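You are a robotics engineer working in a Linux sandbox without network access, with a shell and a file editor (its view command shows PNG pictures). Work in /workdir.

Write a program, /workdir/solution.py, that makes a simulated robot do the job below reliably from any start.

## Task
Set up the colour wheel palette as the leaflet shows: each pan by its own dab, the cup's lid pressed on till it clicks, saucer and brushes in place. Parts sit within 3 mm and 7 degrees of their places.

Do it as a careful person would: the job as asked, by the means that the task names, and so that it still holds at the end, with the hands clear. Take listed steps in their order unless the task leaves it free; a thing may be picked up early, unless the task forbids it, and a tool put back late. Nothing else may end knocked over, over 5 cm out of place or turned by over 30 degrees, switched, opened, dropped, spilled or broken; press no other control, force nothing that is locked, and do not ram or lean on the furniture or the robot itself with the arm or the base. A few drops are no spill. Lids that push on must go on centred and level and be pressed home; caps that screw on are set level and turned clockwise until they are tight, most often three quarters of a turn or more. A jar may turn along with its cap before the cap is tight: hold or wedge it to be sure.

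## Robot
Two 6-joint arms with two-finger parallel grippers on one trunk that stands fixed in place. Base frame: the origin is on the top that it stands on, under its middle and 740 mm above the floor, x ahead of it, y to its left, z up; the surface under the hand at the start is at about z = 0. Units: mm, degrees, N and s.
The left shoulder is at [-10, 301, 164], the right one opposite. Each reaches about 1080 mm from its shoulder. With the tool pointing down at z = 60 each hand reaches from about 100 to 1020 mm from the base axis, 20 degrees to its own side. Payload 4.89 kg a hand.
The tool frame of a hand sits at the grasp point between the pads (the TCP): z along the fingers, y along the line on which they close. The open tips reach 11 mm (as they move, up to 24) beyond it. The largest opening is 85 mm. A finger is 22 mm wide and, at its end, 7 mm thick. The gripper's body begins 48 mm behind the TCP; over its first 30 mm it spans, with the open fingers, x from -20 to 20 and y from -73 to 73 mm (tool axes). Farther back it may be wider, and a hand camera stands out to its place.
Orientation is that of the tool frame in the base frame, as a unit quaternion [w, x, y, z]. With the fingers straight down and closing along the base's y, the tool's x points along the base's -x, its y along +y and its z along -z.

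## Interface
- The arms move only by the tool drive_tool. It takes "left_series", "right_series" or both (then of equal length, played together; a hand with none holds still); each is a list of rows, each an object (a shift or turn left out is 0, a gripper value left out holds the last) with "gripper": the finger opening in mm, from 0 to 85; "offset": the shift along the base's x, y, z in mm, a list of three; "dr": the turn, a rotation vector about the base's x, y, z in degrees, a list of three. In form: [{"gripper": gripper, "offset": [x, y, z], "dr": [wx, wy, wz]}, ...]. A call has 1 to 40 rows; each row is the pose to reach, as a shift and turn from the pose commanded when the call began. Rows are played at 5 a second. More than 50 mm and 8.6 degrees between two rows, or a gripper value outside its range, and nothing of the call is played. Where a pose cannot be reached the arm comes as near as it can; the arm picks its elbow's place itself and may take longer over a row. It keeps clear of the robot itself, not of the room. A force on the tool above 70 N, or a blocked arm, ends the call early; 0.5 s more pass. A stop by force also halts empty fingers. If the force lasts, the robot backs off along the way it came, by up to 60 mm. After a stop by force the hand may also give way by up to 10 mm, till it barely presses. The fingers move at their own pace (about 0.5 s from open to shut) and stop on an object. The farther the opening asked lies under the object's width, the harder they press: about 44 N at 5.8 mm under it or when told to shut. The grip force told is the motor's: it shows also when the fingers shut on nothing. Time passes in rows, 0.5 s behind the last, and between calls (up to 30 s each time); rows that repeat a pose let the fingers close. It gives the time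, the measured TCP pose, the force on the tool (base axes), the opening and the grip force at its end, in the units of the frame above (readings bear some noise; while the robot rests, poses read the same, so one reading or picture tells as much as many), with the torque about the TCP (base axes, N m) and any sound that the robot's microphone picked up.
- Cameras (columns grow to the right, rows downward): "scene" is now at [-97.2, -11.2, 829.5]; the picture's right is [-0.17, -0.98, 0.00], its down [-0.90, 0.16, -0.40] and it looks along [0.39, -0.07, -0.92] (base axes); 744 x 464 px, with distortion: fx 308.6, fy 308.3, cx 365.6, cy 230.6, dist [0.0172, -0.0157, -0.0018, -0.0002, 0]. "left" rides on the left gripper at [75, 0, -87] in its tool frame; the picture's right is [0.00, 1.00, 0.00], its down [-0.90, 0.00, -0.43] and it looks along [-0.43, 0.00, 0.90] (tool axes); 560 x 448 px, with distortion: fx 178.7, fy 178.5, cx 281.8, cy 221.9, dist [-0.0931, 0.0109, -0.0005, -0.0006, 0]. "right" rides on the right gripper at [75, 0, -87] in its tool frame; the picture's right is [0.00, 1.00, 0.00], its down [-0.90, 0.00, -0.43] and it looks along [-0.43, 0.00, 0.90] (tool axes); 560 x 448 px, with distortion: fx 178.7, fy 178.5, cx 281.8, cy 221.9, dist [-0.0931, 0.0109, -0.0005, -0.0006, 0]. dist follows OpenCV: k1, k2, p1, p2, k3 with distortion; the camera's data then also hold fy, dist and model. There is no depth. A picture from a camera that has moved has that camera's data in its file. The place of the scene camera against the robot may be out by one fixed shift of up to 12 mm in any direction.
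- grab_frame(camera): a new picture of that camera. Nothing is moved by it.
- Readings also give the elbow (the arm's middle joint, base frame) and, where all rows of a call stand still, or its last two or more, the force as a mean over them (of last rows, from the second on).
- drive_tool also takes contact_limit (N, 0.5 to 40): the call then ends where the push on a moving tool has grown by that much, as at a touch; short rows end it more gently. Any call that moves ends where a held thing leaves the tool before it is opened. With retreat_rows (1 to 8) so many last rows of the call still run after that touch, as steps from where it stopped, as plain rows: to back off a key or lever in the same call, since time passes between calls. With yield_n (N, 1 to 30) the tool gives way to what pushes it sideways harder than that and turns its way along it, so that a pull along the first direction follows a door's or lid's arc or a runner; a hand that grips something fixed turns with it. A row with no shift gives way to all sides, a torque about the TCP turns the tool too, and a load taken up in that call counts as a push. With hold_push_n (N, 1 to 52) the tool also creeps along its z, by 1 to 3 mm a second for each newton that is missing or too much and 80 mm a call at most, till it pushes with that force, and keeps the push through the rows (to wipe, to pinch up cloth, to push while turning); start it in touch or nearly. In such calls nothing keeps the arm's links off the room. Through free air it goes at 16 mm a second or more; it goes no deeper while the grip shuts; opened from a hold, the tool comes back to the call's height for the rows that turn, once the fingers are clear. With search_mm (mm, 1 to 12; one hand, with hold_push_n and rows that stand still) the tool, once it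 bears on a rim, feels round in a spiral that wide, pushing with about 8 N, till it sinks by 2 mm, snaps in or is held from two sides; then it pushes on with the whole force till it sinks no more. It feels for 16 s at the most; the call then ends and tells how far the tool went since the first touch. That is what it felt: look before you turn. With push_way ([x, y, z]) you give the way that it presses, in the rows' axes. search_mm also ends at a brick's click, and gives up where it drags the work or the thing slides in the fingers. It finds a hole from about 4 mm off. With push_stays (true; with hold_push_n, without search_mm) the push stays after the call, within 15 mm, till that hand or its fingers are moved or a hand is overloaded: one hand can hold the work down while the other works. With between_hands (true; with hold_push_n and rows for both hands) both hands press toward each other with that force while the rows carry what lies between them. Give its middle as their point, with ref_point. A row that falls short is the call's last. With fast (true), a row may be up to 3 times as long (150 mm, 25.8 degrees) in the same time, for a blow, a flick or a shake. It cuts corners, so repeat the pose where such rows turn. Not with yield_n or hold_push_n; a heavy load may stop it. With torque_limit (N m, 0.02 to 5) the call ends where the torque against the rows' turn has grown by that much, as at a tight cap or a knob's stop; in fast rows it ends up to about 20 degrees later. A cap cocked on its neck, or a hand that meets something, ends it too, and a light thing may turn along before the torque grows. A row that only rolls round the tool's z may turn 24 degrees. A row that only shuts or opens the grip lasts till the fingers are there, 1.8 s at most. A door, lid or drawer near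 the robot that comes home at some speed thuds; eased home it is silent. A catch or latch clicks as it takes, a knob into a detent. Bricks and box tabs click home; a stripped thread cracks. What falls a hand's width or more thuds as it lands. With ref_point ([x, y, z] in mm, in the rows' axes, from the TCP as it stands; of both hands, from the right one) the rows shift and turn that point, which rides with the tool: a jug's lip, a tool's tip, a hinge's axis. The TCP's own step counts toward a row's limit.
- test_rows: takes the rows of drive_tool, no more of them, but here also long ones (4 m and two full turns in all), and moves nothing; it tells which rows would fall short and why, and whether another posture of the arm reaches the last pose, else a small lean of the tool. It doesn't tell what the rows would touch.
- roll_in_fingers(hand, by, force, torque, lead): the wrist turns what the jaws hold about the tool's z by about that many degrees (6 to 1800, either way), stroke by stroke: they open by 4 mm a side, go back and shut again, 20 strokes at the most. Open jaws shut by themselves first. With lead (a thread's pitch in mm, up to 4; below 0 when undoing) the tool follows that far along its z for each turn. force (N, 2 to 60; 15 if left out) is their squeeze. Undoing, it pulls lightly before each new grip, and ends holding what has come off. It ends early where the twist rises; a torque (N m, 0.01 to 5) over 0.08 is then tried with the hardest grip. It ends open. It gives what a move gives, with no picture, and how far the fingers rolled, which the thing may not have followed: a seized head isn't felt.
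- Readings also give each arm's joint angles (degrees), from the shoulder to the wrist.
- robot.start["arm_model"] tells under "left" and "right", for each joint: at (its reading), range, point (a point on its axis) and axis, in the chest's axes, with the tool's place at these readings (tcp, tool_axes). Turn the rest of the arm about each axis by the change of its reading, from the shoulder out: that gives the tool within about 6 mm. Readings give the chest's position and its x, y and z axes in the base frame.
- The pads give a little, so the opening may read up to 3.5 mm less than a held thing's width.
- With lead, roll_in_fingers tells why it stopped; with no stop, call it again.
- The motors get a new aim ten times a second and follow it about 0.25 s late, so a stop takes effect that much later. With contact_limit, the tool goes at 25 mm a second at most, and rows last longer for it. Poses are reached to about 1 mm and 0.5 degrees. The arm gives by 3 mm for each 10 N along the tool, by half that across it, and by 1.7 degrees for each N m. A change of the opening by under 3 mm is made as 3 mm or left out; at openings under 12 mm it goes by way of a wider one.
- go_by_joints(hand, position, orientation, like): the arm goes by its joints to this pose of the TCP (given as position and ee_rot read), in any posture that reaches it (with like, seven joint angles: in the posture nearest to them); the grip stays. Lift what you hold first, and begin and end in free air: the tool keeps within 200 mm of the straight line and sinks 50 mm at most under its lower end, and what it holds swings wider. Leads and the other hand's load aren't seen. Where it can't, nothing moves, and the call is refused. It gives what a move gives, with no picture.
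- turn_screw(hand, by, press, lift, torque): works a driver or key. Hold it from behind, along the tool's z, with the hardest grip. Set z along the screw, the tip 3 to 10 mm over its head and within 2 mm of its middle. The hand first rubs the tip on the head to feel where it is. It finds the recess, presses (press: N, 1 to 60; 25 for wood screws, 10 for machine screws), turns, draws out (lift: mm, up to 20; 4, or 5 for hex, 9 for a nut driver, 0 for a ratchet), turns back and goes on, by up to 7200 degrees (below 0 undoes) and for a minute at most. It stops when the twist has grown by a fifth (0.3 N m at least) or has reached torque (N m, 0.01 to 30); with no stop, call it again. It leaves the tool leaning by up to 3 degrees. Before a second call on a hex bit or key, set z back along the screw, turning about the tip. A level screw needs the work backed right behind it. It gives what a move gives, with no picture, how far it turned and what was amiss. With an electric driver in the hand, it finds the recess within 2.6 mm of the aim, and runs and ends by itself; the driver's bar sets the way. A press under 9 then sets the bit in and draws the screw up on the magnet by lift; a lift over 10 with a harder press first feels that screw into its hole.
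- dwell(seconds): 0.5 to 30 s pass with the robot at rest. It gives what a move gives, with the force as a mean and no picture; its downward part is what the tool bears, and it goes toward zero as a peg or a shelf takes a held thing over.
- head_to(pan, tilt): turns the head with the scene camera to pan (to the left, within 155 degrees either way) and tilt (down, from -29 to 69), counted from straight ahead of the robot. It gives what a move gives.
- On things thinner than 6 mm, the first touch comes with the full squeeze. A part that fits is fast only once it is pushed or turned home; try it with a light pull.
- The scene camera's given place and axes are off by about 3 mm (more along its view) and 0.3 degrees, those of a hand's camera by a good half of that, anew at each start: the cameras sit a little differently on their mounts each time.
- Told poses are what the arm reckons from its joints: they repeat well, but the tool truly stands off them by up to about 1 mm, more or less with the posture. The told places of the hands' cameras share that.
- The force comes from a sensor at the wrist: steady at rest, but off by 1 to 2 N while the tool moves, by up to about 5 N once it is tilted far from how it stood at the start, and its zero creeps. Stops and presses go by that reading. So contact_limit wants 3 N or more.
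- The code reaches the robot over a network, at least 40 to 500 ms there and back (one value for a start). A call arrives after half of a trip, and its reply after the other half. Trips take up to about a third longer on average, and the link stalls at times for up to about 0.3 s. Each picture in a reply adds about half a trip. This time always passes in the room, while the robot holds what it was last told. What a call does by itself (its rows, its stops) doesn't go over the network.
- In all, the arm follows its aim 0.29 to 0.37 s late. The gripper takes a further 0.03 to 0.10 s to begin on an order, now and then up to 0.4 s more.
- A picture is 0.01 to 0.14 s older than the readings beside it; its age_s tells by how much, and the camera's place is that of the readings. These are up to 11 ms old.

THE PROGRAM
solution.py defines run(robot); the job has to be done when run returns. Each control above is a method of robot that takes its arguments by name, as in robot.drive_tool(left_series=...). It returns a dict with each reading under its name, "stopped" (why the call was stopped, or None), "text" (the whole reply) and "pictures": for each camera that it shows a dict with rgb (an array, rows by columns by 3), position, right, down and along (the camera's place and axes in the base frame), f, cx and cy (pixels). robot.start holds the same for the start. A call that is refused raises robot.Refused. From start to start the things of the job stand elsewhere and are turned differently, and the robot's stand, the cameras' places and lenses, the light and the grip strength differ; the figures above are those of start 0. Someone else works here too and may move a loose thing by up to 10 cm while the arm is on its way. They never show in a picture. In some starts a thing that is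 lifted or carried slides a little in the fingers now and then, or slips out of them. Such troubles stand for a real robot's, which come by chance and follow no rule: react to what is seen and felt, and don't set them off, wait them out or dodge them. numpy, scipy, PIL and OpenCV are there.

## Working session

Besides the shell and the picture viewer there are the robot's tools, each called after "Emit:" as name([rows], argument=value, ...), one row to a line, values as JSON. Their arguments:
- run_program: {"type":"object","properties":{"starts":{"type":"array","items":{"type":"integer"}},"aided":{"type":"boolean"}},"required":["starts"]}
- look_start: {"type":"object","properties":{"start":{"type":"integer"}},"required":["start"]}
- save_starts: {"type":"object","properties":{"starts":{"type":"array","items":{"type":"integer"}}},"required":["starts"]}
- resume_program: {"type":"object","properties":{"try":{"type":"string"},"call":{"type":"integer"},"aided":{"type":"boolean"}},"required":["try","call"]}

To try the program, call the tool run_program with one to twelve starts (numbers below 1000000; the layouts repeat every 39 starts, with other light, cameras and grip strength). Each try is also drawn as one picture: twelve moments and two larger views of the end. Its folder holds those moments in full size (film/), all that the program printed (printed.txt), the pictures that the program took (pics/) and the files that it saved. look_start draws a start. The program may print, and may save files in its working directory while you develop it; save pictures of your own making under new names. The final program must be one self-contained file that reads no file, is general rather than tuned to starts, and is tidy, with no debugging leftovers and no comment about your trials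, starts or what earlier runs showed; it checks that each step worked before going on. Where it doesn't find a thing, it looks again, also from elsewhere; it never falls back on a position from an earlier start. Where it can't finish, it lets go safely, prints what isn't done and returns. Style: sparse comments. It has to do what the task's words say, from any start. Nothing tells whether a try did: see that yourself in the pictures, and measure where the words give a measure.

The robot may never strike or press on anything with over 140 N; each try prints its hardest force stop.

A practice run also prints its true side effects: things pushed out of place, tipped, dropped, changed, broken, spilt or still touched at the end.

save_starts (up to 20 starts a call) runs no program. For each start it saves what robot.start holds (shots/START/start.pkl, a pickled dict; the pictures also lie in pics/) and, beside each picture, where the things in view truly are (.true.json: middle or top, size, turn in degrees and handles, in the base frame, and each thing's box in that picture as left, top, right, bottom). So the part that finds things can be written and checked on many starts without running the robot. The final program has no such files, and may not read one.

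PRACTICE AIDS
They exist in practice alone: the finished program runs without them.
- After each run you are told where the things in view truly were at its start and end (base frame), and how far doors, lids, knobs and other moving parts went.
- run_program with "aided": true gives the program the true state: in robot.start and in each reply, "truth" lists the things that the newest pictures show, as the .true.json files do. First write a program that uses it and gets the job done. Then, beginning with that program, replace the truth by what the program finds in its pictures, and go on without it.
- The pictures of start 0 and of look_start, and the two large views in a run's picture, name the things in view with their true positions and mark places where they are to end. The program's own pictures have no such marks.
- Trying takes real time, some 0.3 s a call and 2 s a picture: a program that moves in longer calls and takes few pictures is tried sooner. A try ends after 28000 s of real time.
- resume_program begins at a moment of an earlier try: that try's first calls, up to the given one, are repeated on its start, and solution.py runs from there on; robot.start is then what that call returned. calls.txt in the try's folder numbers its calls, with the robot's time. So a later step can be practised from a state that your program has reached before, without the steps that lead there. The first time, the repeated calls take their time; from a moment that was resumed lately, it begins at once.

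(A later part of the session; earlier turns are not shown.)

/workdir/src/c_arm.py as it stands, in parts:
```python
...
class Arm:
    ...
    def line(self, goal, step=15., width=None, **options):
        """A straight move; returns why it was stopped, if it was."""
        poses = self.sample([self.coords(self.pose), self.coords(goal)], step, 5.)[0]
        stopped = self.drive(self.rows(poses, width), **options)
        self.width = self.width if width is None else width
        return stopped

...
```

View /workdir/runs/026_start117/film.png

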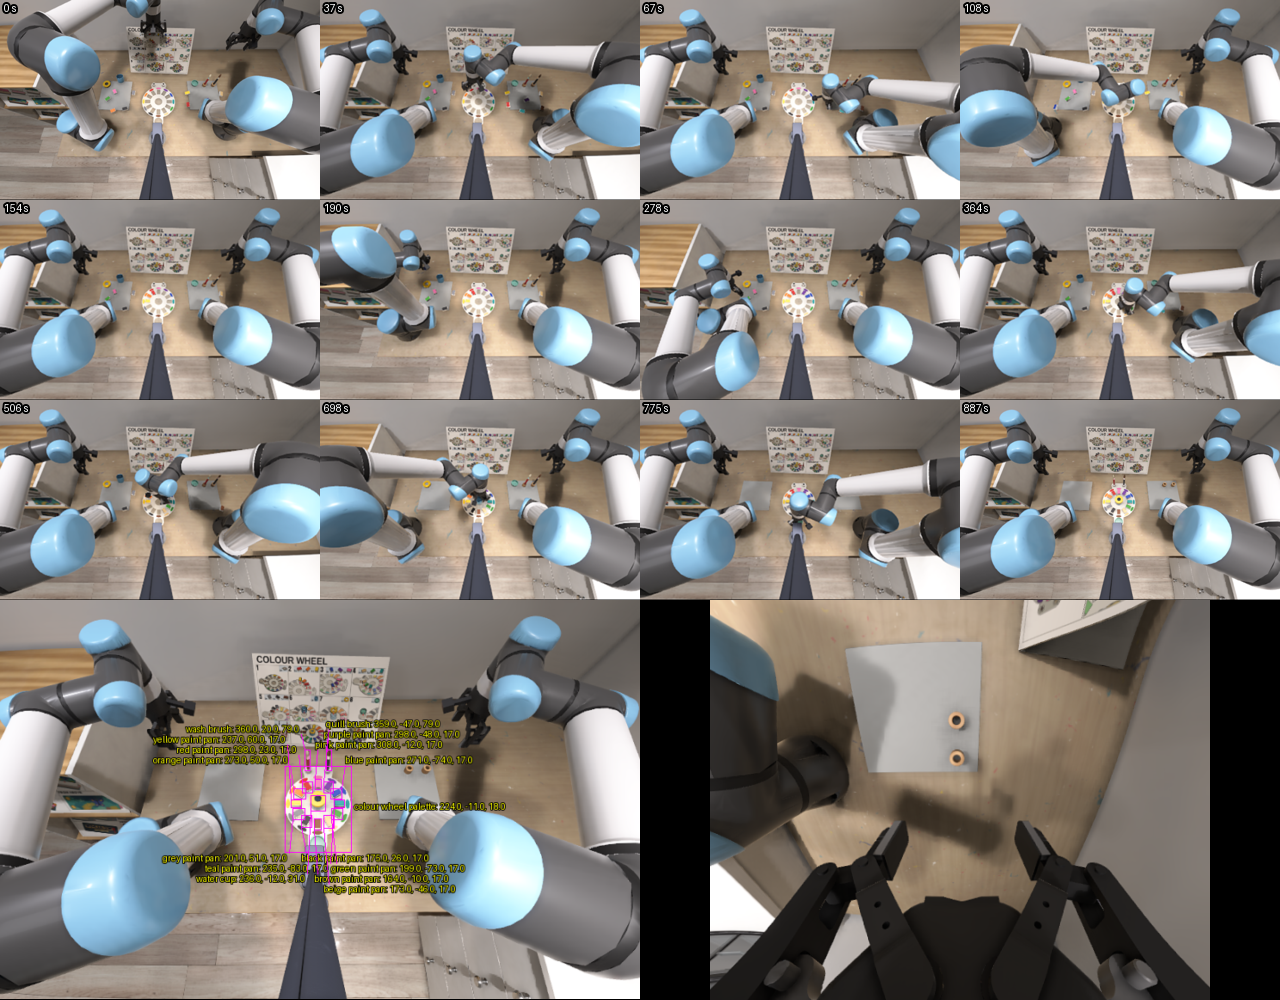

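```bash
cd /workdir && cat > chk.py <<'EOF'
import numpy as np, sys
order='blue orange black green pink grey red teal brown yellow purple beige'.split()
ang=dict(red=30,orange=60,yellow=90,grey=120,black=150,brown=180,beige=210,green=240,teal=270,blue=300,purple=330,pink=0)
def chk(line):
    s,rest=line.split(':'); v=[list(map(float,g.split())) for g in rest.split(';')]
    px,py,yaw=v[0]; u=lambda a:np.array([np.cos(np.radians(a)),np.sin(np.radians(a))])
    c=np.array([px,py])+11.5*u(yaw)
    e=[np.hypot(*(np.array(p[:2])-c-72*u(yaw+ang[n]))) for n,p in zip(order,v[1:13])]
    a=[abs((p[2]-yaw-ang[n]+90)%180-90) for n,p in zip(order,v[1:13])]
    b=[np.hypot(*(np.array(p[:2])-c-123.6*u(yaw)-33.1*k*u(yaw+90))) for k,p in zip((1,-1),v[13:15])]
    print(s,'pan max %.1f mm %.0f deg; brushes %.1f %.1f; cup %.1f'%(max(e),max(a),*b,np.hypot(*(np.array(v[15][:2])-c))))
for l in sys.stdin:
    if l.strip(): chk(l)
EOF
python3 chk.py <<'EOF'
117:224 -11 -1;271 -74 119;273 50 -121;175 26 -31;199 -73 -121;308 -12 179;201 51 -61;298 23 29;235 -83 -91;164 -10 -1;237 60 89;298 -48 -31;173 -46 -151;360 20;359 -47;236 -12
118:302 -22 -91;240 -69 29;364 -70 150;339 29 -121;240 4 149;301 -105 90;365 2 30;337 -96 -61;230 -33 180;303 38 -90;374 -34 -1;266 -96 60;267 29 119;334 -158;268 -157;302 -33
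119:298 -121 -80;246 -178 -140;368 -156 -20;326 -64 70;233 -107 160;313 -202 100;355 -86 40;346 -187 -50;230 -144 9;288 -61 -80;371 -120 -170;276 -199 -110;254 -77 130;355 -248;289 -259;300 -133
120:327 -28 -90;264 -75 30;389 -76 150;363 23 59;264 -2 -30;326 -111 -91;390 -3 30;363 -101 -60;254 -39 0;327 33 -91;399 -39 0;291 -101 -120;291 23 120;360 -163;294 -163;327 -38
121:310 -89 -89;248 -137 -148;373 -134 151;345 -37 61;247 -66 -29;312 -172 92;371 -63 -149;348 -161 -58;238 -102 1;308 -29 -88;382 -98 2;275 -163 61;272 -39 -59;346 -223;279 -224;309 -100
122:320 -22 -91;257 -69 29;382 -72 149;358 27 59;259 3 -31;318 -106 -92;384 0 29;354 -97 -61;249 -32 -1;322 38 88;393 -36 -1;283 -95 59;286 29 119;351 -159;285 -157;320 -33
124:302 -22 -89;240 -70 31;365 -69 -29;338 29 -119;239 2 150;303 -106 -89;364 3 31;339 -95 120;230 -34 0;301 39 -90;375 -32 1;267 -96 61;266 28 120;337 -157;271 -157;302 -33
126:243 -31 13;304 -81 132;275 40 -107;186 -7 163;234 -98 73;324 -13 13;206 24 -48;307 20 43;270 -99 -77;184 -45 13;239 42 103;323 -50 163;202 -78 43;368 31;383 -33;255 -28
127:318 -27 -89;256 -76 31;380 -73 151;353 24 -119;255 -3 150;319 -111 90;380 -2 31;354 -100 -59;246 -40 1;317 33 91;390 -37 -179;283 -101 -119;281 23 -60;353 -162;287 -163;317 -39
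128:316 -109 -88;256 -159 -148;380 -153 -28;350 -57 -118;253 -87 152;319 -192 -87;377 -82 32;354 -181 122;245 -123 -178;314 -48 -88;388 -117 3;283 -184 -118;278 -60 -58;354 -242;288 -245;315 -120
EOF
cat runs/026_start117/pics/704_right.json; ls runs/026_start117/pics | tail -12
cat > endm.py <<'EOF'
import sys,glob,cv2,numpy as np,os
tiles=[]
for d in sorted(glob.glob(f'runs/{sys.argv[1]}_start*')):
    fs=sorted(glob.glob(d+'/pics/*.png'),key=lambda f:int(os.path.basename(f).split('_')[0]))
    im=cv2.imread(fs[-int(sys.argv[2])])
    im=cv2.resize(im[0:300,130:430],(400,400),interpolation=cv2.INTER_CUBIC)
    cv2.putText(im,d.split('start')[1],(5,25),0,.8,(0,0,255),2); tiles.append(im)
while len(tiles)%4: tiles.append(np.zeros_like(tiles[0]))
cv2.imwrite('tmp/endm.png',np.vstack([np.hstack(tiles[i:i+4]) for i in range(0,len(tiles),4)]))
EOF
python3 endm.py 026 1
```

```text
117 pan max 1.2 mm 0 deg; brushes 0.4 0.7; cup 0.9
118 pan max 1.5 mm 1 deg; brushes 1.3 1.5; cup 0.5
119 pan max 1.5 mm 1 deg; brushes 1.0 0.8; cup 0.7
120 pan max 1.6 mm 1 deg; brushes 0.1 0.1; cup 1.5
121 pan max 1.4 mm 1 deg; brushes 0.7 0.7; cup 1.3
122 pan max 1.9 mm 1 deg; brushes 1.4 0.7; cup 0.5
124 pan max 1.0 mm 1 deg; brushes 0.7 0.7; cup 0.5
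126 pan max 1.1 mm 1 deg; brushes 1.0 0.9; cup 0.9
127 pan max 1.3 mm 1 deg; brushes 0.7 0.4; cup 1.3
128 pan max 1.3 mm 1 deg; brushes 0.9 0.4; cup 1.5
{"position": [173.8, 48.5, 176.8], "right": [1.0, 0.0072, 0.0017], "down": [0.0058, -0.903, 0.4297], "along": [0.0046, -0.4297, -0.903], "f": 178.7, "cx": 281.8, "cy": 221.9, "fy": 178.5, "dist": [-0.0931, 0.0109, -0.0005, -0.0006, 0], "model": "radial", "age_s": 0.032}691_left.json
691_left.png
692_left.json
692_left.png
695_left.json
695_left.png
700_right.json
700_right.png
701_right.json
701_right.png
704_right.json
704_right.png
```

View /workdir/tmp/endm.png

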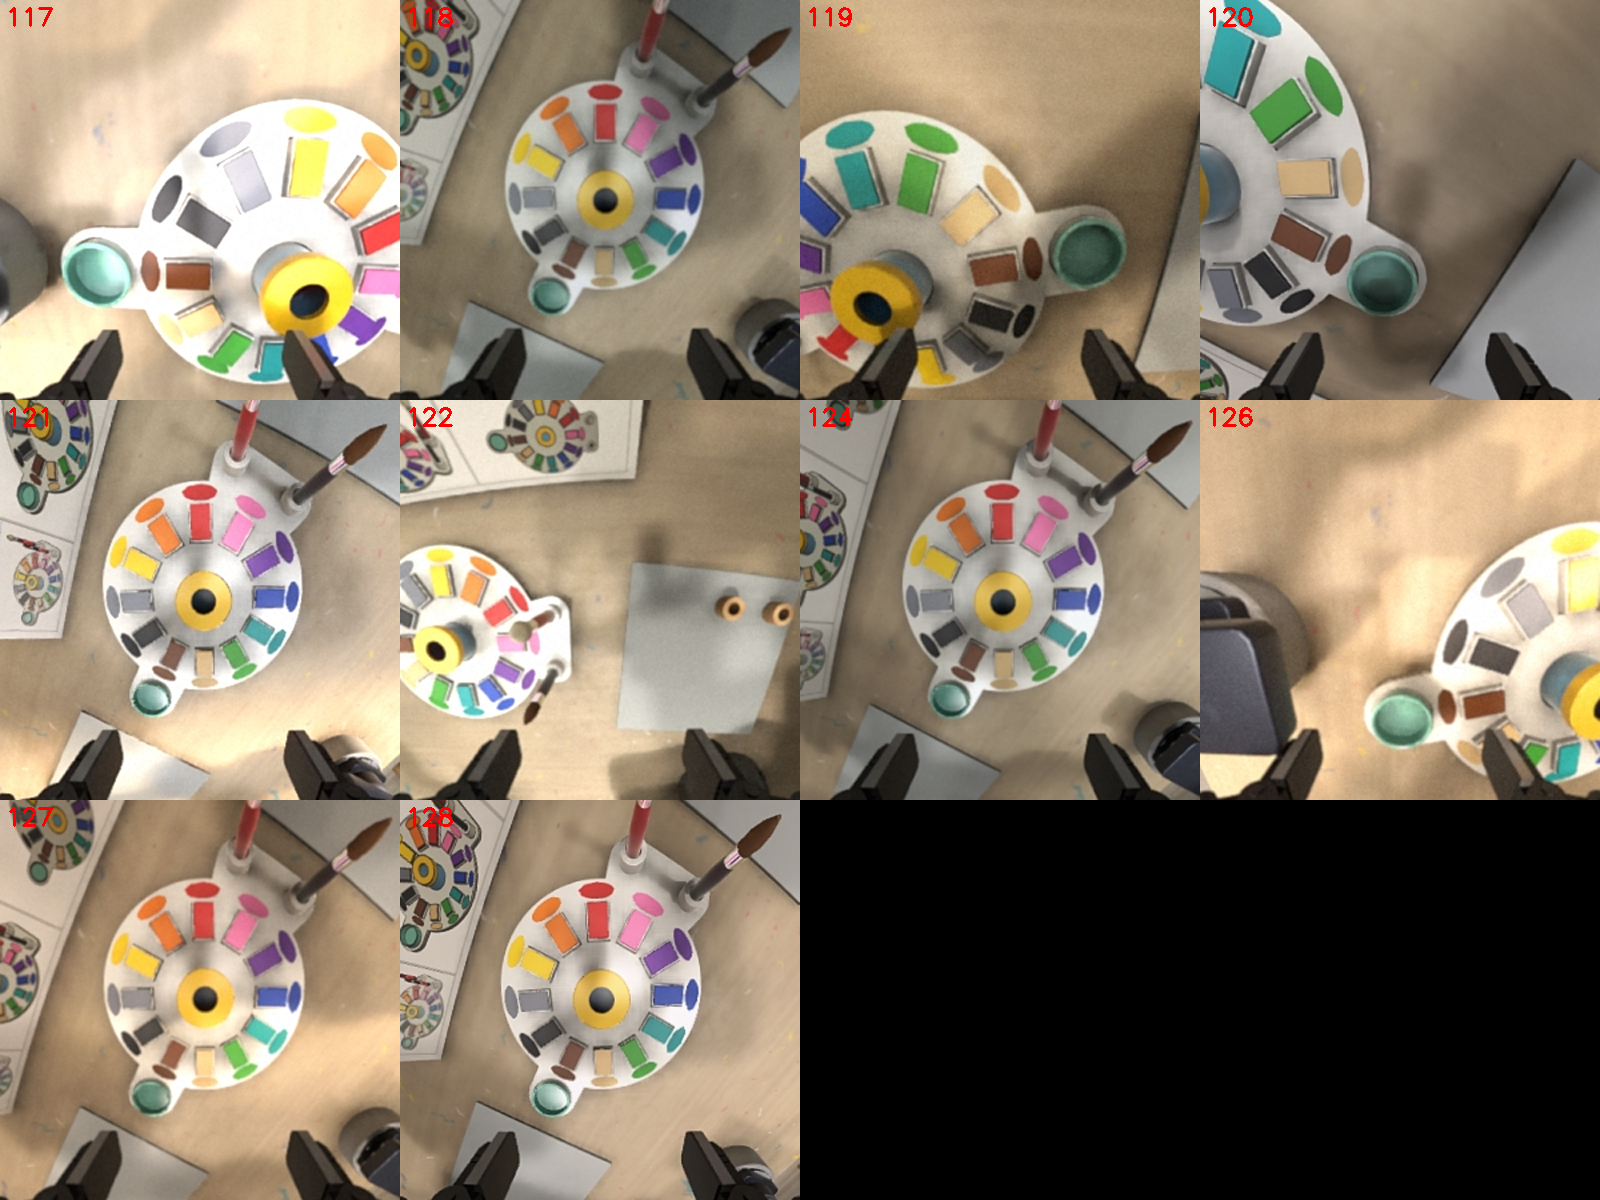

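```bash
cd /workdir && python3 - <<'EOF'
import glob,os,cv2,numpy as np
fs=sorted(glob.glob('runs/026_start122/pics/*.png'),key=lambda f:int(os.path.basename(f).split('_')[0]))[-6:]
ims=[cv2.imread(f) for f in fs]
for im,f in zip(ims,fs): cv2.putText(im,os.path.basename(f),(5,25),0,.7,(0,0,255),2)
cv2.imwrite('tmp/e122.png',cv2.resize(np.vstack([np.hstack(ims[:3]),np.hstack(ims[3:])]),None,fx=.75,fy=.75,interpolation=cv2.INTER_AREA))
EOF
```

```text
(no output)
```

View /workdir/tmp/e122.png

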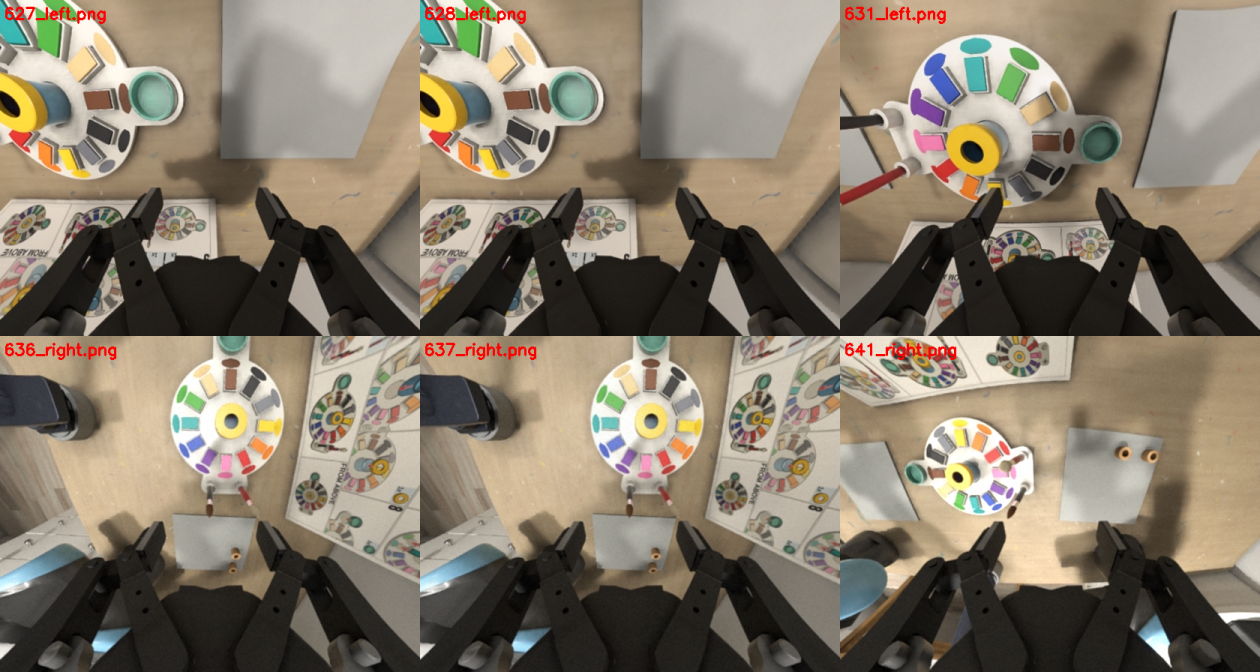

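Emit:
run_program(starts=[123,135,145,146,152,125,129,130,133,137], aided=false)

```text
start 123: the program ran to its end; ended at 734 s after 535 calls; force stops 0; side effects: none; picture: runs/027_start123/film.png
truly, at the start (base frame, mm): colour wheel palette middle [300.0, -10.0, 18.0], turned 98.0 degrees; blue paint pan middle [236.0, 339.0, 14.0], turned -71.0 degrees; orange paint pan middle [217.0, 280.0, 14.0], turned 2.0 degrees; black paint pan middle [243.0, 231.0, 14.0], turned -94.0 degrees; green paint pan middle [287.0, 348.0, 14.0], turned -13.0 degrees; pink paint pan middle [287.0, 280.0, 14.0], turned -1.0 degrees; grey paint pan middle [287.0, 212.0, 14.0], turned 4.0 degrees; red paint pan middle [190.0, -253.0, 14.0], turned 26.0 degrees; teal paint pan middle [236.0, -324.0, 14.0], turned -118.0 degrees; brown paint pan middle [243.0, -380.0, 14.0], turned -67.0 degrees; yellow paint pan middle [270.0, -247.0, 14.0], turned 127.0 degrees; purple paint pan middle [308.0, -324.0, 14.0], turned -54.0 degrees; beige paint pan middle [284.0, -438.0, 11.0], turned -38.0 degrees; wash brush middle [362.0, -332.0, 76.0], turned -90.0 degrees; quill brush middle [362.0, -394.0, 76.0], turned -90.0 degrees; water cup middle [372.0, 202.0, 28.0], turned -72.0 degrees
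truly, at the end (base frame, mm): colour wheel palette middle [301.0, -12.0, 18.0], turned 98.0 degrees; blue paint pan middle [356.0, 45.0, 17.0], turned -142.0 degrees; orange paint pan middle [232.0, 27.0, 17.0], turned -22.0 degrees; black paint pan middle [272.0, -67.0, 17.0], turned -111.0 degrees; green paint pan middle [366.0, -27.0, 17.0], turned -22.0 degrees; pink paint pan middle [289.0, 71.0, 17.0], turned -82.0 degrees; grey paint pan middle [243.0, -44.0, 17.0], turned 38.0 degrees; red paint pan middle [255.0, 57.0, 17.0], turned 128.0 degrees; teal paint pan middle [370.0, 10.0, 17.0], turned 9.0 degrees; brown paint pan middle [309.0, -71.0, 17.0], turned -82.0 degrees; yellow paint pan middle [228.0, -11.0, 17.0], turned -172.0 degrees; purple paint pan middle [326.0, 67.0, 17.0], turned 68.0 degrees; beige paint pan middle [343.0, -57.0, 17.0], turned -51.0 degrees; wash brush middle [249.0, 118.0, 79.0], turned -91.0 degrees; quill brush middle [315.0, 127.0, 79.0], turned -92.0 degrees; water cup middle [299.0, 0.0, 31.0], turned -75.0 degrees
Everything is in its place.

start 135: the program ran to its end; ended at 907 s after 620 calls; force stops 0; side effects: none; picture: runs/027_start135/film.png
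truly, at the start (base frame, mm): colour wheel palette middle [261.0, 6.0, 18.0], turned -5.0 degrees; blue paint pan middle [191.0, 328.0, 14.0], turned 172.0 degrees; orange paint pan middle [214.0, 275.0, 14.0], turned 5.0 degrees; black paint pan middle [243.0, 224.0, 14.0], turned -84.0 degrees; green paint pan middle [270.0, 388.0, 13.0], turned 93.0 degrees; pink paint pan middle [268.0, 317.0, 14.0], turned 79.0 degrees; grey paint pan middle [330.0, 170.0, 12.0], turned -177.0 degrees; red paint pan middle [182.0, -229.0, 11.0], turned -140.0 degrees; teal paint pan middle [246.0, -297.0, 14.0], turned -69.0 degrees; brown paint pan middle [187.0, -395.0, 13.0], turned 106.0 degrees; yellow paint pan middle [315.0, -255.0, 14.0], turned 39.0 degrees; purple paint pan middle [335.0, -326.0, 14.0], turned 83.0 degrees; beige paint pan middle [353.0, -430.0, 11.0], turned 176.0 degrees; wash brush middle [373.0, -326.0, 76.0], turned -91.0 degrees; quill brush middle [372.0, -388.0, 76.0], turned -91.0 degrees; water cup middle [379.0, 253.0, 28.0], turned 99.0 degrees
truly, at the end (base frame, mm): colour wheel palette middle [261.0, 5.0, 18.0], turned -5.0 degrees; blue paint pan middle [303.0, -61.0, 17.0], turned 115.0 degrees; orange paint pan middle [314.0, 63.0, 17.0], turned -125.0 degrees; black paint pan middle [214.0, 45.0, 17.0], turned -35.0 degrees; green paint pan middle [230.0, -55.0, 17.0], turned -125.0 degrees; pink paint pan middle [343.0, -2.0, 17.0], turned -5.0 degrees; grey paint pan middle [242.0, 70.0, 17.0], turned 115.0 degrees; red paint pan middle [338.0, 35.0, 17.0], turned -154.0 degrees; teal paint pan middle [266.0, -67.0, 17.0], turned -95.0 degrees; brown paint pan middle [201.0, 11.0, 17.0], turned -5.0 degrees; yellow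 paint pan middle [278.0, 76.0, 17.0], turned 85.0 degrees; purple paint pan middle [332.0, -37.0, 17.0], turned 145.0 degrees; beige paint pan middle [207.0, -26.0, 17.0], turned -155.0 degrees; wash brush middle [399.0, 26.0, 79.0], turned -96.0 degrees; quill brush middle [393.0, -40.0, 79.0], turned -96.0 degrees; water cup middle [272.0, 4.0, 31.0], turned 95.0 degrees
yellow pan: the grip missed (30.0 mm)
Everything is in its place.

start 145: the program ran to its end; ended at 809 s after 547 calls; force stops 0; side effects: none; picture: runs/027_start145/film.png
truly, at the start (base frame, mm): colour wheel palette middle [253.0, -40.0, 18.0], turned -11.0 degrees; blue paint pan middle [246.0, 352.0, 14.0], turned -143.0 degrees; orange paint pan middle [230.0, 261.0, 14.0], turned 17.0 degrees; black paint pan middle [250.0, 160.0, 13.0], turned 105.0 degrees; green paint pan middle [292.0, 386.0, 12.0], turned -88.0 degrees; pink paint pan middle [289.0, 271.0, 14.0], turned 0.0 degrees; grey paint pan middle [301.0, 170.0, 14.0], turned 100.0 degrees; red paint pan middle [241.0, -294.0, 14.0], turned 109.0 degrees; teal paint pan middle [231.0, -368.0, 14.0], turned -55.0 degrees; brown paint pan middle [250.0, -435.0, 14.0], turned 166.0 degrees; yellow paint pan middle [297.0, -278.0, 14.0], turned -7.0 degrees; purple paint pan middle [303.0, -365.0, 14.0], turned -156.0 degrees; beige paint pan middle [329.0, -418.0, 14.0], turned 95.0 degrees; wash brush middle [373.0, -357.0, 76.0], turned -89.0 degrees; quill brush middle [374.0, -419.0, 76.0], turned -89.0 degrees; water cup middle [366.0, 204.0, 28.0], turned -89.0 degrees
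truly, at the end (base frame, mm): colour wheel palette middle [252.0, -39.0, 18.0], turned -11.0 degrees; blue paint pan middle [287.0, -110.0, 17.0], turned -71.0 degrees; orange paint pan middle [311.0, 13.0, 17.0], turned 49.0 degrees; black paint pan middle [209.0, 6.0, 17.0], turned -41.0 degrees; green paint pan middle [216.0, -96.0, 17.0], turned 49.0 degrees; pink paint pan middle [334.0, -56.0, 17.0], turned -11.0 degrees; grey paint pan middle [240.0, 27.0, 17.0], turned 109.0 degrees; red paint pan middle [331.0, -18.0, 17.0], turned 19.0 degrees; teal paint pan middle [250.0, -112.0, 17.0], turned -101.0 degrees; brown paint pan middle [193.0, -28.0, 17.0], turned 169.0 degrees; yellow paint pan middle [278.0, 28.0, 17.0], turned 79.0 degrees; purple paint pan middle [318.0, -88.0, 17.0], turned 139.0 degrees; beige paint pan middle [196.0, -66.0, 17.0], turned -161.0 degrees; wash brush middle [391.0, -32.0, 79.0], turned -60.0 degrees; quill brush middle [379.0, -98.0, 79.0], turned -81.0 degrees; water cup middle [263.0, -41.0, 31.0], turned -75.0 degrees
Everything is in its place.

start 146: the program ran to its end; ended at 898 s after 671 calls; force stops 0; side effects: none; picture: runs/027_start146/film.png
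truly, at the start (base frame, mm): colour wheel palette middle [300.0, -27.0, 18.0], turned -95.0 degrees; blue paint pan middle [229.0, 393.0, 12.0], turned 3.0 degrees; orange paint pan middle [199.0, 294.0, 14.0], turned -79.0 degrees; black paint pan middle [217.0, 212.0, 14.0], turned 12.0 degrees; green paint pan middle [269.0, 319.0, 14.0], turned -170.0 degrees; pink paint pan middle [279.0, 253.0, 14.0], turned 51.0 degrees; grey paint pan middle [281.0, 190.0, 14.0], turned 62.0 degrees; red paint pan middle [179.0, -231.0, 13.0], turned -155.0 degrees; teal paint pan middle [171.0, -337.0, 11.0], turned -93.0 degrees; brown paint pan middle [181.0, -435.0, 12.0], turned -72.0 degrees; yellow paint pan middle [302.0, -250.0, 14.0], turned 71.0 degrees; purple paint pan middle [324.0, -308.0, 14.0], turned 75.0 degrees; beige paint pan middle [251.0, -437.0, 12.0], turned 115.0 degrees; wash brush middle [362.0, -332.0, 76.0], turned -90.0 degrees; quill brush middle [362.0, -394.0, 76.0], turned -90.0 degrees; water cup middle [366.0, 194.0, 28.0], turned 179.0 degrees
truly, at the end (base frame, mm): colour wheel palette middle [300.0, -27.0, 18.0], turned -95.0 degrees; blue paint pan middle [235.0, -70.0, 17.0], turned -154.0 degrees; orange paint pan middle [359.0, -80.0, 17.0], turned 146.0 degrees; black paint pan middle [340.0, 20.0, 17.0], turned 55.0 degrees; green paint pan middle [241.0, 2.0, 17.0], turned 145.0 degrees; pink paint pan middle [294.0, -111.0, 17.0], turned 85.0 degrees; grey paint pan middle [365.0, -8.0, 17.0], turned 25.0 degrees; red paint pan middle [330.0, -105.0, 17.0], turned 115.0 degrees; teal paint pan middle [228.0, -34.0, 17.0], turned -5.0 degrees; brown paint pan middle [306.0, 33.0, 17.0], turned -95.0 degrees; yellow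 paint pan middle [371.0, -45.0, 17.0], turned -5.0 degrees; purple paint pan middle [259.0, -98.0, 17.0], turned 56.0 degrees; beige paint pan middle [269.0, 26.0, 17.0], turned 115.0 degrees; wash brush middle [323.0, -164.0, 79.0], turned -83.0 degrees; quill brush middle [257.0, -160.0, 79.0], turned -84.0 degrees; water cup middle [300.0, -38.0, 31.0], turned -168.0 degrees
green pan: it is not where it was
brown pan: the grip missed (38.0 mm)
brown pan: stopped while lifting
Everything is in its place.

start 152: the program ran to its end; ended at 885 s after 671 calls; force stops 0; side effects: none; picture: runs/027_start152/film.png
truly, at the start (base frame, mm): colour wheel palette middle [302.0, -20.0, 18.0], turned -90.0 degrees; blue paint pan middle [214.0, 371.0, 14.0], turned 2.0 degrees; orange paint pan middle [240.0, 293.0, 14.0], turned 11.0 degrees; black paint pan middle [174.0, 208.0, 12.0], turned -141.0 degrees; green paint pan middle [316.0, 388.0, 13.0], turned 41.0 degrees; pink paint pan middle [321.0, 281.0, 14.0], turned 84.0 degrees; grey paint pan middle [264.0, 177.0, 14.0], turned 44.0 degrees; red paint pan middle [212.0, -208.0, 12.0], turned 118.0 degrees; teal paint pan middle [178.0, -340.0, 13.0], turned -54.0 degrees; brown paint pan middle [179.0, -437.0, 12.0], turned -139.0 degrees; yellow paint pan middle [287.0, -252.0, 14.0], turned -8.0 degrees; purple paint pan middle [237.0, -360.0, 14.0], turned -19.0 degrees; beige paint pan middle [287.0, -438.0, 12.0], turned -57.0 degrees; wash brush middle [362.0, -332.0, 76.0], turned -90.0 degrees; quill brush middle [362.0, -394.0, 76.0], turned -90.0 degrees; water cup middle [412.0, 217.0, 26.0], turned -81.0 degrees
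truly, at the end (base frame, mm): colour wheel palette middle [301.0, -19.0, 18.0], turned -90.0 degrees; blue paint pan middle [239.0, -67.0, 17.0], turned -150.0 degrees; orange paint pan middle [364.0, -67.0, 17.0], turned -30.0 degrees; black paint pan middle [337.0, 31.0, 17.0], turned -120.0 degrees; green paint pan middle [239.0, 5.0, 17.0], turned 150.0 degrees; pink paint pan middle [301.0, -103.0, 17.0], turned 90.0 degrees; grey paint pan middle [364.0, 5.0, 17.0], turned 31.0 degrees; red paint pan middle [337.0, -93.0, 17.0], turned 120.0 degrees; teal paint pan middle [230.0, -31.0, 17.0], turned 0.0 degrees; brown paint pan middle [302.0, 41.0, 17.0], turned -90.0 degrees; yellow paint pan middle [373.0, -31.0, 17.0], turned 0.0 degrees; purple paint pan middle [266.0, -93.0, 17.0], turned 60.0 degrees; beige paint pan middle [266.0, 31.0, 17.0], turned -61.0 degrees; wash brush middle [335.0, -154.0, 79.0], turned -79.0 degrees; quill brush middle [268.0, -154.0, 79.0], turned -80.0 degrees; water cup middle [302.0, -30.0, 31.0], turned -82.0 degrees
brown pan: the grip missed (29.3 mm)
brown pan: the grip missed (18.0 mm)
Everything is in its place.

start 125: the program ran to its end; ended at 822 s after 638 calls; force stops 0; side effects: none; picture: runs/027_start125/film.png
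truly, at the start (base frame, mm): colour wheel palette middle [302.0, -70.0, 18.0], turned -90.0 degrees; blue paint pan middle [188.0, 337.0, 14.0], turned 142.0 degrees; orange paint pan middle [191.0, 275.0, 14.0], turned 139.0 degrees; black paint pan middle [209.0, 111.0, 8.0], turned 0.0 degrees; green paint pan middle [270.0, 333.0, 14.0], turned 78.0 degrees; pink paint pan middle [274.0, 276.0, 14.0], turned -161.0 degrees; grey paint pan middle [265.0, 204.0, 14.0], turned 38.0 degrees; red paint pan middle [217.0, -311.0, 14.0], turned -19.0 degrees; teal paint pan middle [198.0, -370.0, 14.0], turned -12.0 degrees; brown paint pan middle [173.0, -469.0, 14.0], turned 50.0 degrees; yellow paint pan middle [268.0, -303.0, 14.0], turned -8.0 degrees; purple paint pan middle [268.0, -371.0, 14.0], turned -9.0 degrees; beige paint pan middle [282.0, -474.0, 14.0], turned 44.0 degrees; wash brush middle [343.0, -383.0, 76.0], turned -90.0 degrees; quill brush middle [343.0, -445.0, 76.0], turned -90.0 degrees; water cup middle [390.0, 224.0, 28.0], turned 127.0 degrees
truly, at the end (base frame, mm): colour wheel palette middle [300.0, -72.0, 18.0], turned -89.0 degrees; blue paint pan middle [238.0, -120.0, 17.0], turned -149.0 degrees; orange paint pan middle [363.0, -119.0, 17.0], turned -28.0 degrees; black paint pan middle [335.0, -21.0, 17.0], turned -120.0 degrees; green paint pan middle [237.0, -49.0, 17.0], turned -29.0 degrees; pink paint pan middle [301.0, -156.0, 17.0], turned 91.0 degrees; grey paint pan middle [362.0, -48.0, 17.0], turned 31.0 degrees; red paint pan middle [337.0, -146.0, 17.0], turned -59.0 degrees; teal paint pan middle [228.0, -85.0, 17.0], turned 1.0 degrees; brown paint pan middle [299.0, -12.0, 17.0], turned 91.0 degrees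; yellow paint pan middle [372.0, -83.0, 17.0], turned 1.0 degrees; purple paint pan middle [265.0, -147.0, 17.0], turned 61.0 degrees; beige paint pan middle [263.0, -23.0, 17.0], turned 121.0 degrees; wash brush middle [336.0, -208.0, 79.0], turned -99.0 degrees; quill brush middle [269.0, -208.0, 79.0], turned -99.0 degrees; water cup middle [299.0, -84.0, 31.0], turned 118.0 degrees
yellow pan: the looks at it do not agree
grey pan: it is not where it was
Everything is in its place.

start 129: the program ran to its end; ended at 738 s after 544 calls; force stops 0; side effects: none; picture: runs/027_start129/film.png
truly, at the start (base frame, mm): colour wheel palette middle [310.0, -110.0, 18.0], turned 99.0 degrees; blue paint pan middle [201.0, 274.0, 14.0], turned 42.0 degrees; orange paint pan middle [217.0, 180.0, 14.0], turned 2.0 degrees; black paint pan middle [217.0, 112.0, 14.0], turned 12.0 degrees; green paint pan middle [265.0, 292.0, 12.0], turned 10.0 degrees; pink paint pan middle [287.0, 180.0, 14.0], turned -1.0 degrees; grey paint pan middle [287.0, 112.0, 14.0], turned 4.0 degrees; red paint pan middle [186.0, -360.0, 14.0], turned 132.0 degrees; teal paint pan middle [232.0, -438.0, 14.0], turned 158.0 degrees; brown paint pan middle [175.0, -535.0, 8.0], turned -21.0 degrees; yellow paint pan middle [286.0, -318.0, 14.0], turned 138.0 degrees; purple paint pan middle [305.0, -414.0, 14.0], turned -8.0 degrees; beige paint pan middle [313.0, -521.0, 14.0], turned -58.0 degrees; wash brush middle [362.0, -432.0, 76.0], turned -90.0 degrees; quill brush middle [362.0, -494.0, 76.0], turned -90.0 degrees; water cup middle [372.0, 122.0, 28.0], turned 16.0 degrees
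truly, at the end (base frame, mm): colour wheel palette middle [308.0, -111.0, 18.0], turned 98.0 degrees; blue paint pan middle [364.0, -55.0, 17.0], turned 38.0 degrees; orange paint pan middle [240.0, -73.0, 17.0], turned -22.0 degrees; black paint pan middle [279.0, -166.0, 17.0], turned 68.0 degrees; green paint pan middle [373.0, -126.0, 17.0], turned -22.0 degrees; pink paint pan middle [297.0, -28.0, 17.0], turned -82.0 degrees; grey paint pan middle [251.0, -144.0, 17.0], turned -142.0 degrees; red paint pan middle [262.0, -42.0, 17.0], turned -52.0 degrees; teal paint pan middle [378.0, -89.0, 17.0], turned -172.0 degrees; brown paint pan middle [317.0, -170.0, 17.0], turned 98.0 degrees; yellow paint pan middle [236.0, -109.0, 17.0], turned -172.0 degrees; purple paint pan middle [333.0, -33.0, 17.0], turned 68.0 degrees; beige paint pan middle [352.0, -156.0, 17.0], turned -52.0 degrees; wash brush middle [257.0, 18.0, 79.0], turned -93.0 degrees; quill brush middle [322.0, 28.0, 79.0], turned -93.0 degrees; water cup middle [307.0, -98.0, 31.0], turned 13.0 degrees
wash brush: it is not where it was
Everything is in its place.

start 130: the program ran to its end; ended at 978 s after 666 calls; force stops 0; side effects: none; picture: runs/027_start130/film.png
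truly, at the start (base frame, mm): colour wheel palette middle [309.0, -22.0, 18.0], turned -95.0 degrees; blue paint pan middle [188.0, 397.0, 11.0], turned -154.0 degrees; orange paint pan middle [187.0, 299.0, 14.0], turned -69.0 degrees; black paint pan middle [221.0, 213.0, 14.0], turned 13.0 degrees; green paint pan middle [298.0, 367.0, 14.0], turned 112.0 degrees; pink paint pan middle [290.0, 282.0, 14.0], turned 0.0 degrees; grey paint pan middle [294.0, 184.0, 14.0], turned -19.0 degrees; red paint pan middle [234.0, -246.0, 14.0], turned -139.0 degrees; teal paint pan middle [233.0, -308.0, 14.0], turned -10.0 degrees; brown paint pan middle [226.0, -398.0, 14.0], turned 130.0 degrees; yellow paint pan middle [287.0, -252.0, 14.0], turned -8.0 degrees; purple paint pan middle [307.0, -343.0, 14.0], turned -122.0 degrees; beige paint pan middle [334.0, -438.0, 12.0], turned 130.0 degrees; wash brush middle [362.0, -332.0, 76.0], turned -90.0 degrees; quill brush middle [362.0, -394.0, 76.0], turned -90.0 degrees; water cup middle [366.0, 215.0, 28.0], turned -89.0 degrees
truly, at the end (base frame, mm): colour wheel palette middle [307.0, -22.0, 18.0], turned -97.0 degrees; blue paint pan middle [240.0, -62.0, 17.0], turned -157.0 degrees; orange paint pan middle [363.0, -76.0, 17.0], turned 143.0 degrees; black paint pan middle [349.0, 24.0, 17.0], turned 54.0 degrees; green paint pan middle [248.0, 10.0, 17.0], turned 143.0 degrees; pink paint pan middle [297.0, -105.0, 17.0], turned -97.0 degrees; grey paint pan middle [372.0, -5.0, 17.0], turned 24.0 degrees; red paint pan middle [334.0, -99.0, 17.0], turned -66.0 degrees; teal paint pan middle [235.0, -25.0, 17.0], turned -6.0 degrees; brown paint pan middle [314.0, 38.0, 17.0], turned -97.0 degrees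; yellow paint pan middle [377.0, -42.0, 17.0], turned -7.0 degrees; purple paint pan middle [263.0, -92.0, 17.0], turned -126.0 degrees; beige paint pan middle [278.0, 33.0, 17.0], turned 113.0 degrees; wash brush middle [324.0, -160.0, 79.0], turned -68.0 degrees; quill brush middle [259.0, -153.0, 79.0], turned -86.0 degrees; water cup middle [305.0, -33.0, 31.0], turned -86.0 degrees
blue pan: stopped while lifting
blue pan: the grip missed (17.7 mm)
teal pan: it is not where it was
Everything is in its place.

start 133: the program ran to its end; ended at 821 s after 611 calls; force stops 0; side effects: none; picture: runs/027_start133/film.png
truly, at the start (base frame, mm): colour wheel palette middle [317.0, -104.0, 18.0], turned -91.0 degrees; blue paint pan middle [194.0, 230.0, 14.0], turned -32.0 degrees; orange paint pan middle [175.0, 179.0, 12.0], turned -168.0 degrees; black paint pan middle [203.0, 118.0, 14.0], turned -22.0 degrees; green paint pan middle [288.0, 260.0, 14.0], turned 58.0 degrees; pink paint pan middle [346.0, 163.0, 14.0], turned -169.0 degrees; grey paint pan middle [287.0, 112.0, 14.0], turned 4.0 degrees; red paint pan middle [179.0, -318.0, 13.0], turned 2.0 degrees; teal paint pan middle [217.0, -420.0, 14.0], turned -12.0 degrees; brown paint pan middle [237.0, -474.0, 14.0], turned 101.0 degrees; yellow paint pan middle [268.0, -336.0, 14.0], turned 97.0 degrees; purple paint pan middle [265.0, -414.0, 14.0], turned -85.0 degrees; beige paint pan middle [319.0, -475.0, 14.0], turned 148.0 degrees; wash brush middle [362.0, -432.0, 76.0], turned -90.0 degrees; quill brush middle [362.0, -494.0, 76.0], turned -90.0 degrees; water cup middle [385.0, 103.0, 28.0], turned -93.0 degrees
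truly, at the end (base frame, mm): colour wheel palette middle [317.0, -104.0, 18.0], turned -91.0 degrees; blue paint pan middle [254.0, -151.0, 17.0], turned 29.0 degrees; orange paint pan middle [379.0, -152.0, 17.0], turned 149.0 degrees; black paint pan middle [354.0, -53.0, 17.0], turned -121.0 degrees; green paint pan middle [255.0, -78.0, 17.0], turned -31.0 degrees; pink paint pan middle [316.0, -187.0, 17.0], turned 89.0 degrees; grey paint pan middle [380.0, -80.0, 17.0], turned 29.0 degrees; red paint pan middle [352.0, -178.0, 17.0], turned -60.0 degrees; teal paint pan middle [246.0, -114.0, 17.0], turned -1.0 degrees; brown paint pan middle [318.0, -44.0, 17.0], turned 89.0 degrees; yellow paint pan middle [389.0, -116.0, 17.0], turned 179.0 degrees; purple paint pan middle [281.0, -177.0, 17.0], turned -121.0 degrees; beige paint pan middle [282.0, -52.0, 17.0], turned -61.0 degrees; wash brush middle [349.0, -239.0, 79.0], turned -81.0 degrees; quill brush middle [282.0, -238.0, 79.0], turned -60.0 degrees; water cup middle [317.0, -115.0, 31.0], turned -82.0 degrees
beige pan: the fingers met something
beige pan: the fingers met something
beige pan: the fingers met something
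brown pan: it is not where it was
Everything is in its place.

start 137: the program ran to its end; ended at 778 s after 551 calls; force stops 0; side effects: none; picture: runs/027_start137/film.png
truly, at the start (base frame, mm): colour wheel palette middle [312.0, -1.0, 18.0], turned -88.0 degrees; blue paint pan middle [236.0, 374.0, 14.0], turned -129.0 degrees; orange paint pan middle [200.0, 268.0, 14.0], turned -102.0 degrees; black paint pan middle [202.0, 197.0, 14.0], turned 74.0 degrees; green paint pan middle [287.0, 348.0, 14.0], turned -13.0 degrees; pink paint pan middle [303.0, 293.0, 14.0], turned -123.0 degrees; grey paint pan middle [275.0, 222.0, 14.0], turned -45.0 degrees; red paint pan middle [199.0, -227.0, 14.0], turned 15.0 degrees; teal paint pan middle [188.0, -281.0, 14.0], turned -175.0 degrees; brown paint pan middle [213.0, -426.0, 11.0], turned -119.0 degrees; yellow paint pan middle [295.0, -211.0, 12.0], turned -13.0 degrees; purple paint pan middle [267.0, -330.0, 14.0], turned -78.0 degrees; beige paint pan middle [279.0, -419.0, 14.0], turned -74.0 degrees; wash brush middle [347.0, -356.0, 76.0], turned -107.0 degrees; quill brush middle [329.0, -416.0, 76.0], turned -107.0 degrees; water cup middle [378.0, 250.0, 28.0], turned -42.0 degrees
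truly, at the end (base frame, mm): colour wheel palette middle [310.0, -3.0, 18.0], turned -87.0 degrees; blue paint pan middle [250.0, -54.0, 17.0], turned -147.0 degrees; orange paint pan middle [375.0, -47.0, 17.0], turned 153.0 degrees; black paint pan middle [344.0, 49.0, 17.0], turned -117.0 degrees; green paint pan middle [247.0, 18.0, 17.0], turned -27.0 degrees; pink paint pan middle [314.0, -86.0, 17.0], turned -87.0 degrees; grey paint pan middle [372.0, 24.0, 17.0], turned 33.0 degrees; red paint pan middle [350.0, -75.0, 17.0], turned 123.0 degrees; teal paint pan middle [239.0, -19.0, 17.0], turned -177.0 degrees; brown paint pan middle [307.0, 57.0, 17.0], turned 93.0 degrees; yellow paint pan middle [383.0, -12.0, 17.0], turned 3.0 degrees; purple paint pan middle [279.0, -79.0, 17.0], turned -117.0 degrees; beige paint pan middle [272.0, 45.0, 17.0], turned 123.0 degrees; wash brush middle [350.0, -137.0, 79.0], turned -96.0 degrees; quill brush middle [284.0, -140.0, 79.0], turned -114.0 degrees; water cup middle [311.0, -14.0, 31.0], turned -49.0 degrees
Everything is in its place.
```

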